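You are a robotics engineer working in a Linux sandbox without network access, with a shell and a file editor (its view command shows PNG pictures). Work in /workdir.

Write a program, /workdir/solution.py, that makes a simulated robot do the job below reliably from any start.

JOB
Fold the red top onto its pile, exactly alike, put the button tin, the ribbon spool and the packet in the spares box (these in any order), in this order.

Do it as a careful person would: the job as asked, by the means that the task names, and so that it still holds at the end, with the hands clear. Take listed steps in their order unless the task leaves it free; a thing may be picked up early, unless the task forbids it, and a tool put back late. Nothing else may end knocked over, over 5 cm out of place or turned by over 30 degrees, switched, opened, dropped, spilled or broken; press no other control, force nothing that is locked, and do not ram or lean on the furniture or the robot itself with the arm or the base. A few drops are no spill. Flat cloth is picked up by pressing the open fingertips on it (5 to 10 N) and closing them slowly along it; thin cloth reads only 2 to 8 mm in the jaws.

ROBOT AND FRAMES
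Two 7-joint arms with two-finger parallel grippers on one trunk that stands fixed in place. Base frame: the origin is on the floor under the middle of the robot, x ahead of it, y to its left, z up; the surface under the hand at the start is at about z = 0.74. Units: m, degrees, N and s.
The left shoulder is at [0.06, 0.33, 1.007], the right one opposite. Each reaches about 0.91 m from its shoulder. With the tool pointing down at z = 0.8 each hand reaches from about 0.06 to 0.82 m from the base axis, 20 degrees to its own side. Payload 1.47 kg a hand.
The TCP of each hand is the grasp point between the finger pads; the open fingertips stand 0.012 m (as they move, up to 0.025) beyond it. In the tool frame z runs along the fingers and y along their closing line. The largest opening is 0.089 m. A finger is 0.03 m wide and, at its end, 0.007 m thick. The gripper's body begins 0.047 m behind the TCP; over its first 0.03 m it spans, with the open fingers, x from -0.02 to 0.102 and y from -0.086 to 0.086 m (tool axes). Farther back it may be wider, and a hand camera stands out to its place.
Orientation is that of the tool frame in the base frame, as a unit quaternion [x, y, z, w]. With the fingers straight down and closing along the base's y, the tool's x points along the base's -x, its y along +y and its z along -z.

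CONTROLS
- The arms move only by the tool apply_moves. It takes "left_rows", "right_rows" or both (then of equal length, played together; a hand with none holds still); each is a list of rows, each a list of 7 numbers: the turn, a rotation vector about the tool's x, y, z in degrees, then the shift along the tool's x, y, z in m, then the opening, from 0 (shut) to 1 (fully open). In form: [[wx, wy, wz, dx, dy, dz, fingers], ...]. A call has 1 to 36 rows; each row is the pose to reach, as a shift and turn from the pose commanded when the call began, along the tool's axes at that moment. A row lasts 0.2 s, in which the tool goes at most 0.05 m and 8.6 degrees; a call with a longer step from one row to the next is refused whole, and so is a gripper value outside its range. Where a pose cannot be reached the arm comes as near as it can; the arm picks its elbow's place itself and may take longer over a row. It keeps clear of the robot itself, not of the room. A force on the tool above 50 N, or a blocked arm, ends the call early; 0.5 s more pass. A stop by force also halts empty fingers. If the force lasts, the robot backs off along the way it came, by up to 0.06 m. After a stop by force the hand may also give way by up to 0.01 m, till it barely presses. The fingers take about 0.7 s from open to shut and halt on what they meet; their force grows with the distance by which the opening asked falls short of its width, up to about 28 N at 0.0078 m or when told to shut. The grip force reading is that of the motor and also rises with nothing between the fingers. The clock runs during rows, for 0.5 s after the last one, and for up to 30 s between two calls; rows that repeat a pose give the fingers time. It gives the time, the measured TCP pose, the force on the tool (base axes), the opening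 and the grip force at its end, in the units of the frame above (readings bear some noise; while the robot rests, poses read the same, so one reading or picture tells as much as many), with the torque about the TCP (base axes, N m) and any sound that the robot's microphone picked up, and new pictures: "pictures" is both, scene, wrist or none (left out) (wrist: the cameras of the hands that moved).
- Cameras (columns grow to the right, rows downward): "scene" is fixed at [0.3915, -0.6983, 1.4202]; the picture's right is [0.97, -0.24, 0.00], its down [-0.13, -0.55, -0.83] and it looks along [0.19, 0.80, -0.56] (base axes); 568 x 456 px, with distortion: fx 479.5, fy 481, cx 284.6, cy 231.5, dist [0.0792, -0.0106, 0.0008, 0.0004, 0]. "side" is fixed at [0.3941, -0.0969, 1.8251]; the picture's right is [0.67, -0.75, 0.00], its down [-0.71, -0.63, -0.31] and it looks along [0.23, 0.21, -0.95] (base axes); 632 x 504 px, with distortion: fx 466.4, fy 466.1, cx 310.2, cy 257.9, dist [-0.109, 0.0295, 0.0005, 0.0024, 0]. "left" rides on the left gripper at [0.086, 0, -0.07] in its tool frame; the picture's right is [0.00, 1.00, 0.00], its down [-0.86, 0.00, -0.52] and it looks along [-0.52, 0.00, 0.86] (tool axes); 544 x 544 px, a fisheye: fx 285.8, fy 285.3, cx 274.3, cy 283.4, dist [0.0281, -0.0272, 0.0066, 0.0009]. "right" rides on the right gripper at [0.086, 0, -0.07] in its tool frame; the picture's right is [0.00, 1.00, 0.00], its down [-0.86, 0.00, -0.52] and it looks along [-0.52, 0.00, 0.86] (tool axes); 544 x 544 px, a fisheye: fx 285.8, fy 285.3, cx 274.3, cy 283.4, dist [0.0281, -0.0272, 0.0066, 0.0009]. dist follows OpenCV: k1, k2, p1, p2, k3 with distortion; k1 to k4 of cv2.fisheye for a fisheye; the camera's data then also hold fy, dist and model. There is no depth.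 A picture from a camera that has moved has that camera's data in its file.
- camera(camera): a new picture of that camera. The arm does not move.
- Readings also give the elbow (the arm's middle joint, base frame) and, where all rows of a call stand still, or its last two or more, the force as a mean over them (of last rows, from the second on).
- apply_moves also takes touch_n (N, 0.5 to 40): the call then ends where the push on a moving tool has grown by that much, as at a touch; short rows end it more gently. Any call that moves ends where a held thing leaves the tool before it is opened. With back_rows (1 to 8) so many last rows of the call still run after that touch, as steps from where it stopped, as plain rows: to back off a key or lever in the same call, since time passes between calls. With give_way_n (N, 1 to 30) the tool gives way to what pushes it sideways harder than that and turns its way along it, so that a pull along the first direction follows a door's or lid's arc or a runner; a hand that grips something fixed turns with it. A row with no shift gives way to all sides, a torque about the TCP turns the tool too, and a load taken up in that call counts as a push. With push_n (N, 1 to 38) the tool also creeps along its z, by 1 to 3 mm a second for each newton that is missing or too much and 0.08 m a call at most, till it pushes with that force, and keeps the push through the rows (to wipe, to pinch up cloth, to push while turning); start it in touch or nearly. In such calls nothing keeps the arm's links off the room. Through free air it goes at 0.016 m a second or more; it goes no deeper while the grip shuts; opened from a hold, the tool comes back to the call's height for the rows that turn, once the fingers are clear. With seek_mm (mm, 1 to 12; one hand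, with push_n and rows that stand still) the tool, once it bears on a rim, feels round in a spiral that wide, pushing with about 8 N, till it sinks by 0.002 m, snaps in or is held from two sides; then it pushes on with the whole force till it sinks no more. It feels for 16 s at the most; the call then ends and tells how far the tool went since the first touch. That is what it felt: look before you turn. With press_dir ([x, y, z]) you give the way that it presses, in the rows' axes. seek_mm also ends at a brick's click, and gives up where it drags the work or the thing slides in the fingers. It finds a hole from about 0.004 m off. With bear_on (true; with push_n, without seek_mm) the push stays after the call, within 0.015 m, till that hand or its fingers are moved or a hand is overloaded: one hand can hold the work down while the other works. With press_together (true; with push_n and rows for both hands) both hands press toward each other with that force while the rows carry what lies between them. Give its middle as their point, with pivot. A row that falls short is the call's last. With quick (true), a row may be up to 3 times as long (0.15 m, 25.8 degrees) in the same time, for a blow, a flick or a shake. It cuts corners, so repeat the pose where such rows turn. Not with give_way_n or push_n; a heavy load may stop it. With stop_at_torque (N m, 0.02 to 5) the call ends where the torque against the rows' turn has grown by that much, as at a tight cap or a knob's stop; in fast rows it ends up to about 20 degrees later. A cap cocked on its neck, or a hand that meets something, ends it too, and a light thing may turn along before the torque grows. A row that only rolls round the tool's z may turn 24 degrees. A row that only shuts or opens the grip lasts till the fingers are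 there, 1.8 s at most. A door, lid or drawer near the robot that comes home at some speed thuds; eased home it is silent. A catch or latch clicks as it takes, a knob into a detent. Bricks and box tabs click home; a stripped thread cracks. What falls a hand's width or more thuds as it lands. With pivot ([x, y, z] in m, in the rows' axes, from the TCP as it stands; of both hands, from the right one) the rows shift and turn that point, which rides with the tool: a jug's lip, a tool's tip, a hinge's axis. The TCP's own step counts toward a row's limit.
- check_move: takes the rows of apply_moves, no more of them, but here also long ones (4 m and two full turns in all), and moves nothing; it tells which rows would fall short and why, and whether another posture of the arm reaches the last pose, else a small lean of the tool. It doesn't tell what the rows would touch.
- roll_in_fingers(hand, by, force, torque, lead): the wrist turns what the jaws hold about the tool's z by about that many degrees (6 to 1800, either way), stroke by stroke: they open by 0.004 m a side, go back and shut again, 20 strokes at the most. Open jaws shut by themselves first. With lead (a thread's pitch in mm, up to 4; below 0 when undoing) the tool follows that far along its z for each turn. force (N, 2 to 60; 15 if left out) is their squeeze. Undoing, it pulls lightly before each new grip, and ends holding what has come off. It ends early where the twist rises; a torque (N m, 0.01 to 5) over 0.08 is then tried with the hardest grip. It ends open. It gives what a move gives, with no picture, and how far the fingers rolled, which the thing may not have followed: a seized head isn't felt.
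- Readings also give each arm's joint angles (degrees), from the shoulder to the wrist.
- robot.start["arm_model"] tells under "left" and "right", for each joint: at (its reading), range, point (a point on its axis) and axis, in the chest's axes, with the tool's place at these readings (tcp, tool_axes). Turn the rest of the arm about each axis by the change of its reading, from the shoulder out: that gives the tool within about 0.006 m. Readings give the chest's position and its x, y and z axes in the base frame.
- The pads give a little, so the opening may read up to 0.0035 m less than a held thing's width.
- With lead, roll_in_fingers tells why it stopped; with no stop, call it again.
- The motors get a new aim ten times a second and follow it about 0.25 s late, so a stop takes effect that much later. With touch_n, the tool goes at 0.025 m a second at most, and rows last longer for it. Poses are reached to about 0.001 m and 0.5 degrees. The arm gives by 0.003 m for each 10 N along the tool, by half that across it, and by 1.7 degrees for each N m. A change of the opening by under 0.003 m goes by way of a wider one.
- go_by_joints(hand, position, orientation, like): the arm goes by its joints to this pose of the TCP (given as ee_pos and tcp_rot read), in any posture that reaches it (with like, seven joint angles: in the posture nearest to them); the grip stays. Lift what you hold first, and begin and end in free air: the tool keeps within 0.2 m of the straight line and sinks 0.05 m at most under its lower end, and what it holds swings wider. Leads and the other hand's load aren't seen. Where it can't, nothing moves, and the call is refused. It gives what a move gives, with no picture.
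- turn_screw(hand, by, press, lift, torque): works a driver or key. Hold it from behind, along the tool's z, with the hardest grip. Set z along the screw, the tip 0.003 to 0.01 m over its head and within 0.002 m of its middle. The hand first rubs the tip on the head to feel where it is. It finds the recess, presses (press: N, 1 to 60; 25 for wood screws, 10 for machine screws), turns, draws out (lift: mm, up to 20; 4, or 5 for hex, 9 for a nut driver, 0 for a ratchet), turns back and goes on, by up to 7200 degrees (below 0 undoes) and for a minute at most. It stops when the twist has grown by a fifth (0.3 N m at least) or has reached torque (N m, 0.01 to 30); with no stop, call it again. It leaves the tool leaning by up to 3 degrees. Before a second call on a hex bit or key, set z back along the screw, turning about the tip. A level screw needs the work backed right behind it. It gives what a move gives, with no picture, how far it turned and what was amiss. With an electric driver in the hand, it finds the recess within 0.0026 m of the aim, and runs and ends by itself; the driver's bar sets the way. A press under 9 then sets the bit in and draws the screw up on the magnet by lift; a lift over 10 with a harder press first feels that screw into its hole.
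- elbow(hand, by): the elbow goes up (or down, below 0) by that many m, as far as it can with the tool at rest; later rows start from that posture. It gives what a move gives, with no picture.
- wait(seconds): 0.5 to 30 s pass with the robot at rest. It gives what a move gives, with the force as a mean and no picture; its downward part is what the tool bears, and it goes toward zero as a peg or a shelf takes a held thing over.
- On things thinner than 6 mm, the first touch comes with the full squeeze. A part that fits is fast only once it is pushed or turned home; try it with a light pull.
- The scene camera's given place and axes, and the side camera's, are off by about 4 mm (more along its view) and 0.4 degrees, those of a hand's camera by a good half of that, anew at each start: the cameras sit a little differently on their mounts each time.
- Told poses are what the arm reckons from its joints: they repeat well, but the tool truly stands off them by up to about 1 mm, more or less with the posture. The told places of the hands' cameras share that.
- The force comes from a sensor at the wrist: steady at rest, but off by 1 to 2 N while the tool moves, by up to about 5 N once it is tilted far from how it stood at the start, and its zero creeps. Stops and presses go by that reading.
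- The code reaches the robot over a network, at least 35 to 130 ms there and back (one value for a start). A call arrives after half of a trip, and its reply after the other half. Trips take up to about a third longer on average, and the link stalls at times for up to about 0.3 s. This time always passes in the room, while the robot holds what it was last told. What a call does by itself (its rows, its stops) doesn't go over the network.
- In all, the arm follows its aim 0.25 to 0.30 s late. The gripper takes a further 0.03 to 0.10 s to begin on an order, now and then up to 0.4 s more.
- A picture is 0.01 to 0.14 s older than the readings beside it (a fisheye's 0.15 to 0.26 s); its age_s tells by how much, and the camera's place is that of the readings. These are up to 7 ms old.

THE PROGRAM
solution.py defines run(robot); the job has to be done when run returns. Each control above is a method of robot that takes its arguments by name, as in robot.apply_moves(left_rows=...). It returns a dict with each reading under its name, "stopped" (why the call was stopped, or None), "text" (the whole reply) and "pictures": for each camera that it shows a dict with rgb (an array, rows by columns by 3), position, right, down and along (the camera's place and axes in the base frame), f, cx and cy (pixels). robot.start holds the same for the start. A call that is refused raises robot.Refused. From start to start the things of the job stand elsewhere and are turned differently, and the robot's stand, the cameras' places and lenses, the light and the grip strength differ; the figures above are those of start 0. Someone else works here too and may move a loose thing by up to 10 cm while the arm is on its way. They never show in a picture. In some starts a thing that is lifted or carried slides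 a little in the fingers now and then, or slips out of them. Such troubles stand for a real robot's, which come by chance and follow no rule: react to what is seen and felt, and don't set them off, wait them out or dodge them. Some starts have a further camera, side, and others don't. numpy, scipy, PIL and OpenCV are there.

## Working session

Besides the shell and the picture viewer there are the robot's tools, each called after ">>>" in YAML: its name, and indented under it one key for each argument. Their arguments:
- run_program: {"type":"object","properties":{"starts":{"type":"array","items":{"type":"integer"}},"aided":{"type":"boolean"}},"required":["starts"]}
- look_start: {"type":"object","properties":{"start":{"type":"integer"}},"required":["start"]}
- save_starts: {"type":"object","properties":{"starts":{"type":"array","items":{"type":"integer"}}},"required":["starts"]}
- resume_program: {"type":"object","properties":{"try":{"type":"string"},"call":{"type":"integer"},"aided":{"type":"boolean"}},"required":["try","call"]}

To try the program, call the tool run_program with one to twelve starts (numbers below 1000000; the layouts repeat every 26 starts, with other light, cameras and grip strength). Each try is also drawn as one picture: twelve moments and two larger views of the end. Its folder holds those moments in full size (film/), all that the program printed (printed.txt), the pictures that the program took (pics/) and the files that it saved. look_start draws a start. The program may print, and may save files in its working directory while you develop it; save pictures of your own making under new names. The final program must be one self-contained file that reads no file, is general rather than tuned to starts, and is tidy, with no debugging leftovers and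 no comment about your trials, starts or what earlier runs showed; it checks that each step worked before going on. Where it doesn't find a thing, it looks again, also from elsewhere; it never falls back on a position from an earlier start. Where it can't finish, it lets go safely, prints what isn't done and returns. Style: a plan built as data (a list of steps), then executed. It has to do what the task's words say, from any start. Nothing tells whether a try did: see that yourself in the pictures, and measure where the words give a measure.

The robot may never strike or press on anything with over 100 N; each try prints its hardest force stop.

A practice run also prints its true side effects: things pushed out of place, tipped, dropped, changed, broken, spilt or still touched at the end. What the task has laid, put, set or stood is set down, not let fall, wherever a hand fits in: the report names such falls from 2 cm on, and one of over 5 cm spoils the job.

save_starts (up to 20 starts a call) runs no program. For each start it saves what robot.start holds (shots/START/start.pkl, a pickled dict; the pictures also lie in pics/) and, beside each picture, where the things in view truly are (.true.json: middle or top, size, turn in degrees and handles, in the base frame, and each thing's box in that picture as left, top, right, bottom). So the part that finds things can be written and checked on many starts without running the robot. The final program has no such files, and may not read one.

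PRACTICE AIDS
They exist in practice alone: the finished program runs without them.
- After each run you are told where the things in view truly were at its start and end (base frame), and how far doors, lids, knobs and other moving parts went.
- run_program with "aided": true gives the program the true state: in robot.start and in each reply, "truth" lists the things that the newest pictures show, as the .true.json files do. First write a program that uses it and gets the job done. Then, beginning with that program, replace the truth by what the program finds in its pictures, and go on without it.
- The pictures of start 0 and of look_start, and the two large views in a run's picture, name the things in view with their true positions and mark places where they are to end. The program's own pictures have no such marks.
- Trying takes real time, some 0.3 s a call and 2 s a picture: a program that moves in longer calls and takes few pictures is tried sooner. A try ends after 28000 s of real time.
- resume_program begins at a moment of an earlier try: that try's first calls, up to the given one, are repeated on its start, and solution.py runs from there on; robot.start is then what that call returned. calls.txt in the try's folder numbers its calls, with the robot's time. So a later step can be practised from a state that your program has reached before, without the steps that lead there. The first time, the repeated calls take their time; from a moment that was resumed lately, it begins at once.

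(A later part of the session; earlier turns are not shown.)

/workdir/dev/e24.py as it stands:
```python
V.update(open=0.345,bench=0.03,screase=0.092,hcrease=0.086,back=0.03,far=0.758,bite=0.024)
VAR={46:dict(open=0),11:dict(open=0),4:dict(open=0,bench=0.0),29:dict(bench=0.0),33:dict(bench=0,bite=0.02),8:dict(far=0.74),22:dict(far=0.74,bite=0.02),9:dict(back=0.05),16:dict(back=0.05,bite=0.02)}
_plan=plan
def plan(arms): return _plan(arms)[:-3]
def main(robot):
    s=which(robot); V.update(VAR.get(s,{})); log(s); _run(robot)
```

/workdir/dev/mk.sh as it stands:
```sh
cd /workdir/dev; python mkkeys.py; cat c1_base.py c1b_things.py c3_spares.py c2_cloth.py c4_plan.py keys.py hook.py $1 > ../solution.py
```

```bash
cd /workdir/dev; cat c1_base.py
```

```text
"""Fold the red top onto its pile, then put the three spares into the spares box."""
import math
from collections import namedtuple
from contextlib import suppress
from itertools import chain, product

import cv2
import numpy as np
from scipy import ndimage
from scipy.spatial.transform import Rotation

TABLE = 0.74
HANDS = ("left", "right")
SIDE = {"left": 1, "right": -1}
SHOULDER = {hand: np.array([0.06, 0.33 * side, 1.007]) for hand, side in SIDE.items()}
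JAW = 0.089  # largest opening
TIP = 0.024  # the shut fingertips stand this far beyond the TCP
KEEP = math.nan  # in a waypoint: leave this number as it is


class Trouble(Exception):
    """A step did not go as planned."""


# ---------------------------------------------------------------- geometry

def unit(degrees):
    return np.array([math.cos(math.radians(degrees)), math.sin(math.radians(degrees))])


def heading(vector):
    return math.degrees(math.atan2(vector[1], vector[0]))


def length(vector):
    return float(np.linalg.norm(vector))


def turned(vector, degrees):
    return length(vector) * unit(heading(vector) + degrees)


def wrap(degrees, period=360):
    return (degrees + period / 2) % period - period / 2


def pose(xy=(KEEP, KEEP), z=KEEP, yaw=KEEP, lean=(KEEP, KEEP), grip=KEEP):
    """A hand's pose: fingertip place, turn about the vertical, lean of the fingers, opening.

    At yaw 180 the fingers close along y and the camera is on the far side.
    The lean is a horizontal vector, in degrees, toward which the fingers point.
    """
    return np.array([*xy, z, yaw, *lean, grip], float)


def rotation(state):
    tilt = Rotation.from_rotvec([state[5], -state[4], 0], degrees=True)
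    return tilt * Rotation.from_euler("z", state[3], degrees=True) * Rotation.from_quat([0, 1, 0, 0])


def tcp(state):
    return state[:3] - rotation(state).apply([0, 0, TIP])


def clearance(state):
    """How far the lowest corner of the fingertips lies under the pose's point."""
    half = state[6] * JAW / 2
    short = 0.054 - math.sqrt(0.055 ** 2 - (half - 0.009) ** 2)
    corners = [[a * 0.011, b * (half + 0.004), -short] for a in (-1, 1) for b in (-1, 1)]
    return -rotation(state).apply(corners)[:, 2].min()


def raised(states, rise=0.0):
    """These hands' poses, lifted till the lowest corner of each is that far over the pose's point."""
    return {hand: state + pose((0, 0), clearance(state) + rise, 0, (0, 0), 0) for hand, state in states.items()}


def misfit(hand, state):
    """By how much a pose has the wrist too near to the shoulder, and by how much too far from it."""
    along = rotation(state).apply([0, 0, 1])
    arm = state[:3] - (TIP + 0.247) * along - SHOULDER[hand]
    stretch = math.hypot(arm @ along, length(arm - (arm @ along) * along) - 0.076)
    return max(0, 0.215 - length(arm)), max(0, stretch - 0.625)


def reach(hand, xy, z, yaw, lean=(0, 0), grip=KEEP, level=False):
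    """That pose, leaning as much more or less as the arm needs.

    With level, both fingertips stay at one height, and the hand turns if that is not enough.
    """
    out = unit(heading(xy - SHOULDER[hand][:2]))

    def leaning(more, swing):
        way = unit(yaw + swing) * np.sign(unit(yaw + swing) @ out) if level else out
        return pose(xy, z, yaw + swing, turned(lean, swing) + more * way, grip)

    def strain(option):
        return sum(map(abs, option)) + 3000 * sum(misfit(hand, leaning(*option)))

    options = product(range(-10, 18, 2), range(-40, 41, 10)) if level else product(range(-20, 42, 2), [0])
    state = leaning(*min(options, key=strain)) if strain((0, 0)) > 0 else leaning(0, 0)
    state[:2] -= out * max(0, misfit(hand, state)[1] - 0.005) * 1.1
    return state


# ---------------------------------------------------------------- moving

class Arms:
    """Moves both hands through waypoints given in the base frame."""

    def __init__(self, robot):
        self.robot = robot
        self.reading = robot.start
        self.state = {}
        for hand in HANDS:
            width = self.width(hand)
            self.state[hand] = pose(grip=min(1.0, width / JAW) if width > 0.015 else 0.0)
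            self.measure(hand)

    def width(self, hand):
        return self.reading[hand + "_gripper_width"]

    def force(self, hand):
        return np.array(self.reading[hand + "_wrist_force"])

    def measure(self, hand):
        turn = Rotation.from_quat(self.reading[hand + "_tcp_rot"])
        along = turn.apply([0, 0, 1])
        place = self.reading[hand + "_ee_pos"] + TIP * along
        lean = math.degrees(math.acos(min(1.0, -along[2]))) * unit(heading(along))
        yaw = -(rotation(pose(yaw=0, lean=lean)).inv() * turn).as_rotvec(degrees=True)[2]
        about = heading(place - SHOULDER[hand]) + 180 + SIDE[hand] * self.reading[hand + "_joint angles"][6]
        self.state[hand] = pose(place[:2], place[2], about + wrap(yaw - about), lean, self.state[hand][6])

    def rows(self, hand, track):
        origin, back = tcp(self.state[hand]), rotation(self.state[hand]).inv()
        return [np.r_[(back * rotation(state)).as_rotvec(degrees=True), back.apply(tcp(state) - origin),
                      np.clip(state[6], 0, 1)].tolist() for state in track]

    def tracks(self, waypoints, speed):
        now = {hand: self.state[hand] for hand in HANDS if any(hand in point for point in waypoints)}
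        tracks = {hand: [] for hand in now}
        for point in waypoints:
            steps = {hand: np.nan_to_num(point.get(hand, pose()) - now[hand]) for hand in now}
            count = point.get("rows", 1)
            for step in steps.values():
                turn = math.hypot(abs(step[3]) + 0.4 * length(step[4:6]), length(step[4:6]))
                count = max(count, math.ceil(length(step[:3]) / (0.2 * point.get("speed", speed))), math.ceil(turn / 8))
            for hand, step in steps.items():
                tracks[hand] += [now[hand] + step * (i + 1) / count for i in range(count)]
                now[hand] = tracks[hand][-1]
        return tracks

    def move(self, *waypoints, speed=0.22, **options):
        """Each waypoint maps hands to poses; "rows" and "speed" in it slow that stretch down."""
        tracks = self.tracks(waypoints, speed)
        for first in range(0, max(map(len, tracks.values())), 36):
            part = {hand: track[first:first + 36] for hand, track in tracks.items()}
            rows = {hand + "_rows": self.rows(hand, track) for hand, track in part.items()}
            self.reading = self.robot.apply_moves(**rows, **options)
            stopped = self.reading["stopped"]
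            missed = max(length(tcp(track[-1]) - self.reading[hand + "_ee_pos"]) for hand, track in part.items())
            for hand, track in part.items():
                self.state[hand] = track[-1].copy()
                if stopped or missed > 0.012 or "push_n" in options:
                    self.measure(hand)
            if stopped and "touch_n" in options and "left the tool" not in stopped:
                return
            if stopped or (missed > 0.035 and "push_n" not in options):
                raise Trouble(stopped or "a hand fell short of its pose")

    def settle(self, hand, goal):
        """Go to a pose in free air by the joints, which also brings the elbow back upright."""
        side, bearing = SIDE[hand], heading(goal[:2] - SHOULDER[hand][:2])
        try:
            self.reading = self.robot.go_by_joints(
                hand=hand, position=tcp(goal).tolist(), orientation=rotation(goal).as_quat().tolist(),
                like=[-side * bearing, -10, 0, 110, 0, 80, side * (goal[3] - 180 - bearing)])
            self.measure(hand)
        except self.robot.Refused:
            self.move({hand: goal})

    def rise(self, z):
        low = {hand: reach(hand, state[:2], z, state[3], state[4:6]) for hand, state in self.state.items() if state[2] < z}
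        if low:
            self.move(low)

    def park(self):
        """Bring both arms back to an easy posture; one may have to wait for the other."""
        waiting = ["right", "left"]
        for hand in waiting * 2:
            if hand in waiting:
                with suppress(Trouble, self.robot.Refused):
                    self.settle(hand, parked(hand))
                    waiting.remove(hand)

    def lift_off(self):
        """Open both hands a little and raise them."""
        for _ in range(3):
            with suppress(Trouble, self.robot.Refused):
                self.move({hand: pose(z=state[2] + 0.005, grip=min(1, self.width(hand) / JAW + 0.12))
                           for hand, state in self.state.items()})
                return self.rise(0.9)

    def let_go(self):
        """Set down whatever is held, and take the hands away."""
        holding = [hand for hand in HANDS if self.state[hand][6] == 0 and self.width(hand) > 0.001]
        if holding:
            with suppress(Trouble, self.robot.Refused):
                self.move({hand: pose(z=TABLE + 0.004) for hand in holding}, speed=0.1, touch_n=3)
        self.lift_off()
        self.park()

    def touch(self, hand, slow_from, lowest):
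        """Go down till the hand meets something; tells the height of its fingertips then."""
        self.move({hand: pose(z=slow_from), "speed": 0.025}, {hand: pose(z=lowest), "speed": 0.01}, touch_n=3)
        return self.state[hand][2] - clearance(self.state[hand])

    def picture(self, hand):
        return self.robot.camera(camera=hand)["pictures"][hand]

    def look(self, hand, xy, z=1.13):
        """A picture from above a place, with the other hand out of the way."""
        goals = {arm: parked(arm) for arm in HANDS if arm != hand} | {hand: reach(hand, xy, z, 180, grip=1)}
        self.rise(0.9)
        if any(abs(self.reading[arm + "_joint angles"][2]) > 40 for arm in HANDS):
            self.park()
        if not all(np.allclose(self.state[arm], goal) for arm, goal in goals.items()):
            self.move(goals, {hand: pose()})
        return self.picture(hand)


def parked(hand):
    return pose((0.44, 0.3 * SIDE[hand]), 1.05, 180, (0, 0), 1)


# ---------------------------------------------------------------- seeing

def project(picture, points):
    """Pixel places of base-frame points; far outside the picture where they aren't in view."""
    rays = np.asarray(points, float) - picture["position"]
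    x, y, z = (rays @ np.asarray(picture[axis]) for axis in ("right", "down", "along"))
    radius = np.hypot(x, y) + 1e-12
    angle = np.arctan2(radius, z)
    scale = angle * np.polyval([*picture["dist"][3::-1], 1], angle ** 2) / radius
    pixels = np.stack([picture["f"] * scale * x + picture["cx"], picture["fy"] * scale * y + picture["cy"]], -1)
    return np.where(angle[..., None] < 1.2, pixels, -99).astype(np.float32)


def sample(picture, xy, z):
    """The picture's colours at a grid of places on the level z."""
    pixels = project(picture, np.dstack([xy, np.broadcast_to(z, xy.shape[:2])]))
    return cv2.remap(picture["rgb"].astype(np.float32), pixels[..., 0], pixels[..., 1], cv2.INTER_LINEAR)


def grid(x_range, y_range, step):
    return np.dstack(np.meshgrid(np.arange(*x_range, step), np.arange(*y_range, step), indexing="ij"))


def table_colour(picture):
    colours = sample(picture, grid((0.3, 0.95), (-0.6, 0.42), 0.01), TABLE).reshape(-1, 3)
    colours = colours[colours.min(1) > 0]
    return np.median(colours[colours[:, 1] >= np.median(colours[:, 1])], axis=0)


def tints(picture, xy, z):
    """Colours as shares of the table's, which takes out the light and the camera's cast."""
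    return sample(picture, xy, z) / table_colour(picture)


def red_patches(picture, z=TABLE + 0.004, x_range=(0.1, 0.96), y_range=(-0.65, 0.68), step=0.002):
    """The places covered by each piece of red cloth, as it would lie on the level z; largest first."""
    xy = grid(x_range, y_range, step)
    red, green, blue = np.moveaxis(cv2.GaussianBlur(tints(picture, xy, z), (0, 0), 0.7), -1, 0)
    mask = (red > 1.5 * green + 0.02) & (blue > 0.97 * green)
    labels, count = ndimage.label(ndimage.binary_opening(ndimage.binary_fill_holes(mask)))
    patches = [xy[labels == label] for label in range(1, count + 1)]
    return sorted((patch for patch in patches if len(patch) * step ** 2 > 0.008), key=len, reverse=True)


def farthest(points, way):
    """The point that lies farthest in a direction."""
    reach_out = points @ way
    return points[reach_out > reach_out.max() - 0.002].mean(0)


def table_edges(picture):
    """The table's near edge (x) and its left edge (y)."""
    xy = grid((0.1, 0.75), (0.0, 0.75), 0.003)
    light = tints(picture, xy, TABLE)[..., 1]
    along = np.percentile(light[:, :130], 85, axis=1)
    across = np.median(light[80:], axis=0)
    near = np.argmax(along[3:90] - along[:87]) + 2
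    left = np.argmax(across[120:-3] - across[123:]) + 121
    return xy[near, 0, 0], xy[0, left, 1]


def board_edge(picture):
    """How far to the left (y) the green boards reach."""
    xy = grid((0.3, 0.74), (-0.2, 0.1), 0.004)
    red, green, _ = np.moveaxis(tints(picture, xy, TABLE + 0.004), -1, 0)
    return xy[ndimage.binary_opening(red < 0.9 * np.minimum(green, 0.85), iterations=3), 1].max(initial=-0.2)


def heap_ends(patch):
    """The two places of a heap that lie farthest apart, the nearer one first."""
    hull = cv2.convexHull(patch.astype(np.float32))[:, 0].astype(float)
    spans = np.linalg.norm(hull[:, None] - hull, axis=2)
    return sorted(hull[list(np.unravel_index(spans.argmax(), spans.shape))], key=lambda end: end[0])


def pattern(picture, patch, z):
    """The places on a piece of red cloth where its yellow print shows."""
    places = patch[None, np.linalg.norm(patch - patch.mean(0), axis=1) < 0.085]
    red, green, blue = tints(picture, places, z)[0].T
    return places[0, (green > 1.25 * blue) & (red > 1.4 * blue)]
```

```bash
cd /workdir/dev; cat c1b_things.py c3_spares.py; sh mk.sh e24.py; cat show.py
```

```text
class Thing:
    """A rigid thing, known by its outline and by the looks of bands along it.

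    A band is (look, from, to, weight), in metres outward from the outline. A find also has to
    pass proof(), and to lie apart from the thing named by unlike, for which it could be taken.
    """

    def __init__(self, name, size, level, least, *bands, proof=None, unlike=None):
        self.name, self.size, self.level, self.least, self.bands = name, size, TABLE + level, least, bands
        self.proof, self.unlike = proof, unlike
        self.angles = [0] if len(size) == 1 else range(0, 90, 3) if size[0] == size[1] else range(0, 180, 6)
        self.xy, self.angle = None, 0

    def outside(self, offsets, angle):
        """How far places, given from its middle, lie outside its outline."""
        if len(self.size) == 1:
            return np.linalg.norm(offsets, axis=-1) - self.size[0] / 2
        return (abs(offsets @ np.array([unit(angle), unit(angle + 90)]).T) - np.divide(self.size, 2)).max(-1)

    def spot(self, picture, near=None, within=0.13):
        """Look for it in a picture and note its place; tells whether it was there."""
        step = 0.0025 if near is None else 0.001
        spans = [(0.25, 0.98), (-0.75, 0.5)] if near is None else np.add.outer(near, np.array([-1, 1]) * (within + self.size[0]))
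        xy = grid(*spans, step)
        fields = looks(picture, xy, self.level)
        half = round((0.7 * self.size[0] + 0.01) / step) * step
        offsets = grid((-half, half + step / 2), (-half, half + step / 2), step)
        allowed = ndimage.minimum_filter(fields["seen"], round(1.2 * self.size[0] / step))
        if near is not None:
            allowed &= np.linalg.norm(xy - near, axis=2) < within
        if self.unlike and self.unlike.xy is not None:
            allowed &= np.linalg.norm(xy - self.unlike.xy, axis=2) > 0.022

        def side_fit(distance, way):
            facing = offsets @ way > 0.5 * np.linalg.norm(offsets, axis=2)
            masks = [facing * np.clip(np.minimum(distance - low, high - distance) / step + 0.5, 0, 1)
                     for _, low, high, _ in self.bands]
            return sum(cv2.filter2D(fields[look], -1, np.float32(weight * mask / mask.sum()))
                       for (look, _, _, weight), mask in zip(self.bands, masks))

        def fit(angle):
            distance = self.outside(offsets, angle)
            sides = [side_fit(distance, unit(angle + turn)) for turn in range(0, 360, 90)]
            return allowed * (np.min(sides, axis=0) + np.mean(sides, axis=0)) / 2

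        angle = max(self.angles[::2 if near is None else 1], key=lambda angle: fit(angle).max())
        scores = fit(angle)
        self.score = scores.max()
        best = xy.reshape(-1, 2)[scores.argmax()]
        if scores.max() < self.least or (self.proof and not self.proof(picture, best, self.level)):
            return False
        self.xy = xy[(scores > 0.85 * scores.max()) & (np.linalg.norm(xy - best, axis=2) < 0.02)].mean(0)
        self.angle = angle
        return True


class Pile(Thing):
    """Folded tops, measured by the places that they cover and by those of the topmost print."""

    def __init__(self, patch, level, printed):
        xy, angle, size = rectangle(patch)
        super().__init__("pile", size, level - TABLE, 0)
        self.xy, self.angle, self.patch, self.pattern = xy, angle, patch, printed


def looks(picture, xy, z):
    """How teal, how warm (wood or orange) and how white each place is."""
    red, green, blue = np.moveaxis(cv2.GaussianBlur(tints(picture, xy, z), (0, 0), 0.6) + 1e-3, -1, 0)
    return {"teal": np.clip((0.76 * green - red) / 0.1, 0, 1),
            "warm": np.clip(np.minimum(red / blue - 1.2, 3 * (0.95 - blue / green)) / 0.3, 0, 1),
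            "white": np.minimum(red, blue),
            "seen": green > 0.002}


def has_hub(picture, xy, z):
    """Whether a light disc with a dark middle lies at a place."""
    offsets = grid((-0.02, 0.02), (-0.02, 0.02), 0.001)
    radius, light = np.linalg.norm(offsets, axis=2), sample(picture, xy + offsets, z)[..., 1]
    return light[radius < 0.008].min() < 0.72 * np.percentile(light[abs(radius - 0.016) < 0.002], 15)


def spares():
    spool = Thing("ribbon spool", (0.044,), 0.029, 0.13,
                  ("white", -0.005, 0, 1), ("white", 0, 0.005, -1), ("warm", -0.005, 0, -0.5), proof=has_hub)
    tin = Thing("button tin", (0.04,), 0.018, 0.35, ("teal", -0.01, 0, 1), ("teal", 0, 0.01, -0.5))
    packet = Thing("packet", (0.055, 0.035), 0.025, 0.75,
                   ("warm", -0.004, 0, 0.8), ("warm", -1, -0.006, -1), ("white", -1, -0.006, 0.5), unlike=spool)
    return [spool, tin, packet]


def spares_box():
    return Thing("spares box", (0.14, 0.14), 0.043, 0.5, ("warm", -0.008, 0, 1), ("warm", 0, 0.008, -0.7))


def rectangle(patch):
    """Middle, heading of the long side (the one nearest to ahead) and size of the rectangle around a patch."""
    middle, size, angle = cv2.minAreaRect(patch.astype(np.float32))
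    return np.array(middle), wrap(angle + 90 * (size[1] > size[0]), 180), sorted(size, reverse=True)


def squareness(patch):
    return len(patch) * 0.002 ** 2 / np.prod(rectangle(patch)[2])


def level_at(xy, first, second):
    """The height of a patterned surface: the level on which two pictures of it agree best."""
    places = xy + grid((-0.07, 0.07), (-0.06, 0.06), 0.002)
    return max(np.arange(TABLE, TABLE + 0.16, 0.002), key=lambda z: np.corrcoef(
        [sample(picture, places, z)[..., 1].ravel() for picture in (first, second)])[0, 1])


class Table:
    """What is known of the things on the table, and the handling of the small ones."""

    VIEWS = [("right", (0.6, -0.17)), ("left", (0.6, 0.15)), ("right", (0.6, -0.45)),
             ("right", (0.42, -0.15)), ("left", (0.44, 0.3))]
    PLACES = {"ribbon spool": (0.033, 0.023), "button tin": (-0.034, 0.024), "packet": (0, -0.027)}  # in the box

    def __init__(self, arms):
        self.arms = arms
        self.spares, self.box = spares(), spares_box()
        self.pile = self.overview = None

    def note(self, *a):
        pass

    def views(self):
        return (self.arms.look(hand, xy, 1.1) for hand, xy in self.VIEWS)

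    def find(self, *things):
        for picture in self.views():
            things = [thing for thing in things if not thing.spot(picture)]
            self.note("find")
            if not things:
                return picture
        raise Trouble(f"the {things[0].name} isn't in view")

    def view_pile(self, xy):
        """Measure the red cloth at a place, from beside it and from above."""
        beside = self.arms.look("right", xy + (0.09, 0.03), 1.05)
        above = self.arms.look("right", xy - (0.02, 0), 1.05)
        level = level_at(xy, beside, above)
        patches = red_patches(above, (level + (self.pile.level if self.pile else level)) / 2 - 0.003)
        if not patches:
            raise Trouble("the pile isn't in view")
        patch = min(patches, key=lambda other: length(other.mean(0) - xy))
        return Pile(patch, level, pattern(above, patch, level))

    def find_pile(self):
        """The pile is the square one among the red things."""
        seen = (patch.mean(0) for picture in self.views() for patch in red_patches(picture, TABLE + 0.06)
                if squareness(patch) > 0.77)
        for xy in chain([self.pile.xy] if self.pile else [], seen):
            pile = self.view_pile(xy)
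            self.note("pile", pile.xy, pile.angle, np.array(pile.size), pile.level, squareness(pile.patch))
            if squareness(pile.patch) > 0.86 and length(pile.xy - xy) < 0.05:
                self.pile = pile
                return
        raise Trouble("the pile isn't in view")

    def free_place(self, picture, hand, thing, taken):
        """A bare, even place near a thing that the hand reaches, away from where taken() is true."""
        xy = grid((0.42, 0.86), (self.pile.xy[1] - 0.2, 0.2), 0.004)
        fields = looks(picture, xy, TABLE + 0.01)
        uneven = ndimage.morphological_gradient(fields["white"], 3) > 0.12
        room = 0.004 * ndimage.distance_transform_edt(np.pad(~uneven & fields["seen"], 1))[1:-1, 1:-1]
        for other in [self.box, self.pile, *self.spares]:
            room = np.minimum(room, other.outside(xy - other.xy, other.angle) - 0.05 * (other is self.pile))
        far = np.linalg.norm(xy - SHOULDER[hand][:2], axis=2) - 0.72
        cost = np.linalg.norm(xy - thing.xy, axis=2) - 12 * np.minimum(room, 0.058) + 4 * np.maximum(far, 0) + 9 * taken(xy)
        return xy.reshape(-1, 2)[cost.argmin()]

    def hold_on(self, hand, thing):
        """The turn of the hand that leaves it most room around a thing, and the thing's width that way."""
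        easy = heading(thing.xy - SHOULDER[hand][:2]) + 180
        if len(thing.size) == 1:
            holds = [(easy + turn, thing.size[0]) for turn in range(-90, 91, 10)]
        else:
            holds = [(easy + wrap(thing.angle + 90 * turn - easy), thing.size[1 - turn % 2]) for turn in range(4)]

        def merit(hold):
            yaw, width = hold

            def points(along, across):
                return thing.xy + [a * side * unit(yaw + 90) - b * unit(yaw) for a in along for b in across for side in (-1, 1)]

            fingers = points(width / 2 + np.array([0.004, 0.012, 0.02, 0.028]), (-0.015, 0, 0.015))
            room = min(abs(other.outside(fingers - other.xy, other.angle)).min()
                       for other in [self.box, *self.spares] if other is not thing)
            body = self.pile.outside(points((0, 0.08), (-0.03, 0.04, 0.11)) - self.pile.xy, self.pile.angle).min()
            return 3 * min(room, 0.015) + min(body, 0.02) - width - (abs(yaw - easy) / 300) ** 4

        return max(holds, key=merit)

    def close_look(self, hand, thing, over):
        """Find a thing from just above it, or from beside that if glare hides it."""
        for aside in (0, 0.06, -0.06):
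            place = over[:2] + aside * unit(over[3] + 90)
            self.arms.move({hand: reach(hand, place, over[2] + abs(aside) / 2, over[3], over[4:6], over[6])}, {hand: pose()})
            if thing.spot(self.arms.picture(hand), thing.xy, 0.06):
                self.arms.move({hand: over})
                return
            self.note("gone", thing.name, thing.score)
        raise Trouble(f"the {thing.name} is no longer there")

    def pick(self, hand, thing):
        """Take a thing up; tells the pose in which it was gripped."""
        arms = self.arms
        for _ in range(4):
            expected = thing.xy
            yaw, width = self.hold_on(hand, thing)
            over = reach(hand, thing.xy, TABLE + 0.11, yaw, grip=min(1, (width + 0.026) / JAW))
            arms.move({hand: reach(hand, thing.xy, TABLE + 0.16, yaw)})
            self.close_look(hand, thing, over)
            self.note("over", thing.name, thing.xy - expected)
            if length(thing.xy - expected) < 0.012:
                break
        over[:2], over[2] = thing.xy, TABLE + 0.045
        over[3] += wrap(thing.angle - yaw, 90) * (len(thing.size) > 1)
        arms.move({hand: over})
        ground = arms.touch(hand, TABLE + 0.012, TABLE - 0.012)
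        if ground > TABLE + 0.014:
            self.note("landed", ground)
            raise Trouble(f"a finger came down on something beside the {thing.name}")
        over[6] = width / JAW
        over[2] = ground + 0.004 + clearance(over)
        arms.move({hand: pose(z=over[2])}, {hand: pose(grip=over[6] - 0.15), "rows": 4}, {hand: pose(grip=0)})
        self.note("gripped", ground)
        if not width - 0.022 < arms.width(hand) < width + 0.008:
            raise Trouble(f"the fingers didn't get the {thing.name}")
        return over, over[2] - ground

    def put(self, hand, held, xy, yaw, highest):
        """Carry what is held low over the table and set it down; tells whether it came low enough."""
        arms, (grasp, rise) = self.arms, held
        there = reach(hand, xy, TABLE + 0.056 + rise, yaw, turned(grasp[4:6], yaw - grasp[3]))
        arms.move({hand: pose(z=TABLE + 0.048 + rise)}, {hand: there}, speed=0.15)
        self.note("carried")
        if arms.width(hand) < 0.012:
            raise Trouble("the hand is empty")
        arms.touch(hand, TABLE + 0.02 + rise, TABLE - 0.006 + rise)
        self.note("down", arms.state[hand][2] - rise)
        if arms.state[hand][2] - rise > highest:
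            return False
        arms.move({hand: pose(z=arms.state[hand][2] + 0.001, grip=(arms.width(hand) + 0.011) / JAW), "rows": 2},
                  {hand: pose(), "rows": 3}, {hand: pose(z=TABLE + 0.07), "speed": 0.1})
        return True

    def carry(self, hand, thing, xy, angle=None):
        held = self.pick(hand, thing)
        yaw = held[0][3]
        if angle is not None:
            yaw = 180 + angle + wrap(yaw - thing.angle, 180) * (len(thing.size) > 1)
        if not self.put(hand, held, xy, yaw, TABLE + 0.028):
            self.put(hand, held, held[0][:2], held[0][3], math.inf)
            raise Trouble(f"the place for the {thing.name} wasn't free")
        thing.xy = xy

    def find_all(self):
        self.overview = self.find(self.box, *self.spares)
        return True

    def is_clear(self, taken):
        return self.find_all() and not any(taken(thing.xy) for thing in self.spares)

    def clear(self, taken):
        """Move the spares aside that lie where taken() is true."""
        in_the_way = [thing for thing in self.spares if taken(thing.xy)]
        for thing in sorted(in_the_way, key=lambda thing: length(thing.xy - SHOULDER["right"][:2])):
            far = {hand: length(thing.xy - SHOULDER[hand][:2]) for hand in HANDS}
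            hand = "left" if far["right"] > max(0.79, far["left"]) else "right"
            self.carry(hand, thing, self.free_place(self.overview, hand, thing, lambda xy: taken(xy, 0.025)))

    def is_boxed(self, thing):
        """Look into the box: tells whether the thing lies in it."""
        for _ in range(2):
            picture = self.arms.look("right", self.box.xy - (0.08, 0), 1.0)
            if self.box.spot(picture, self.box.xy, 0.05):
                seen = [spare for spare in self.spares if spare.spot(picture)]
                self.note("box")
                if thing not in seen:
                    self.find(thing)
                return self.box.outside(thing.xy - self.box.xy, self.box.angle) < -0.016
            self.find(self.box)
        raise Trouble("the spares box isn't in view")

    def put_away(self, thing):
        """Set a thing down at its place in the box, or across from that if it is taken."""
        if not self.is_boxed(thing):
            angle = wrap(self.box.angle, 90)
            places = [self.box.xy + turned(np.multiply(self.PLACES[thing.name], mirror), angle)
                      for mirror in product((1, -1), repeat=2)]
            others = [other for other in self.spares if other is not thing]
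            self.carry("right", thing, max(places, key=lambda xy: min(0.05, *(length(xy - other.xy) for other in others))), angle)
"""show.py RUN idx [starts]: a.png = cloth stages (chosen indices of the looks after the first lay; E = on the pile; S = from the scene camera)"""
import sys,glob,re,subprocess,os
from geo import *; from mont import mont; from fin import fin,br,PILES
run=sys.argv[1]; D=sorted(glob.glob(f'/workdir/runs/{run}_start*'),key=lambda d:int(re.search(r'start(\d+)',d).group(1)))
if len(sys.argv)>3: D=[d for d in D if d.split('start')[1] in sys.argv[3].split(',')]
idx=sys.argv[2].split(','); A=[];L=[]; w=int(os.environ.get('W',300)); res=0.6/w
pos=lambda f:np.array(json.load(open(f[:-3]+'json'))['position'])
for d in D:
    s=int(re.search(r'start(\d+)',d).group(1)); P=PILES[s%26]
    r=[f for f in sorted(glob.glob(d+'/pics/*_right.png'))[1:] if np.linalg.norm(pos(f)[:2]-(P[0]+0.066,P[1]))<0.05 and abs(pos(f)[2]-1.144)<0.01]
    l=[f for f in sorted(glob.glob(d+'/pics/*_left.png'))[1:] if pos(f)[2]>1.21][2:]; l=[f for i,f in enumerate(l) if i==0 or int(f[-12:-9])>int(l[i-1][-12:-9])+1]
    for i in idx:
        im,lab=np.zeros((w,w,3),np.uint8),''
        if i=='E':
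            if len(r)>1 or (r and os.environ.get('R')): im=fin(r[-1],z=0.828,half=0.16); lab=r[-1][-13:-10]
        elif i=='S':
            f=sorted(glob.glob(d+'/pics/*_scene.png'))[-1]; p=load(f); c=project(p,[*P[:2],0.8]); n=int(p['f']*0.36/np.linalg.norm(p['position']-[*P[:2],0.8]))
            im=br(cv2.getRectSubPix(p['rgb'],(n,n),tuple(map(float,c)))[...,::-1])
        elif -len(l)<=int(i)<len(l):
            p=load(l[int(i)]); y=p['position'][1]; X0=0.28 if p['position'][0]>0.65 else 0.16
            im=grid(br(ortho(p,z=0.745,x0=X0,x1=X0+0.6,y0=y-0.3,y1=y+0.3,res=res)[...,::-1]),X0+0.6,y+0.3,res); lab=l[int(i)][-12:-9]
        A.append(im); L.append(f'{s} {lab}')
mont(A,'/workdir/dev/'+os.environ.get('O','a')+'.png',max(1,(1800//w)//len(idx))*len(idx),w,L)
```

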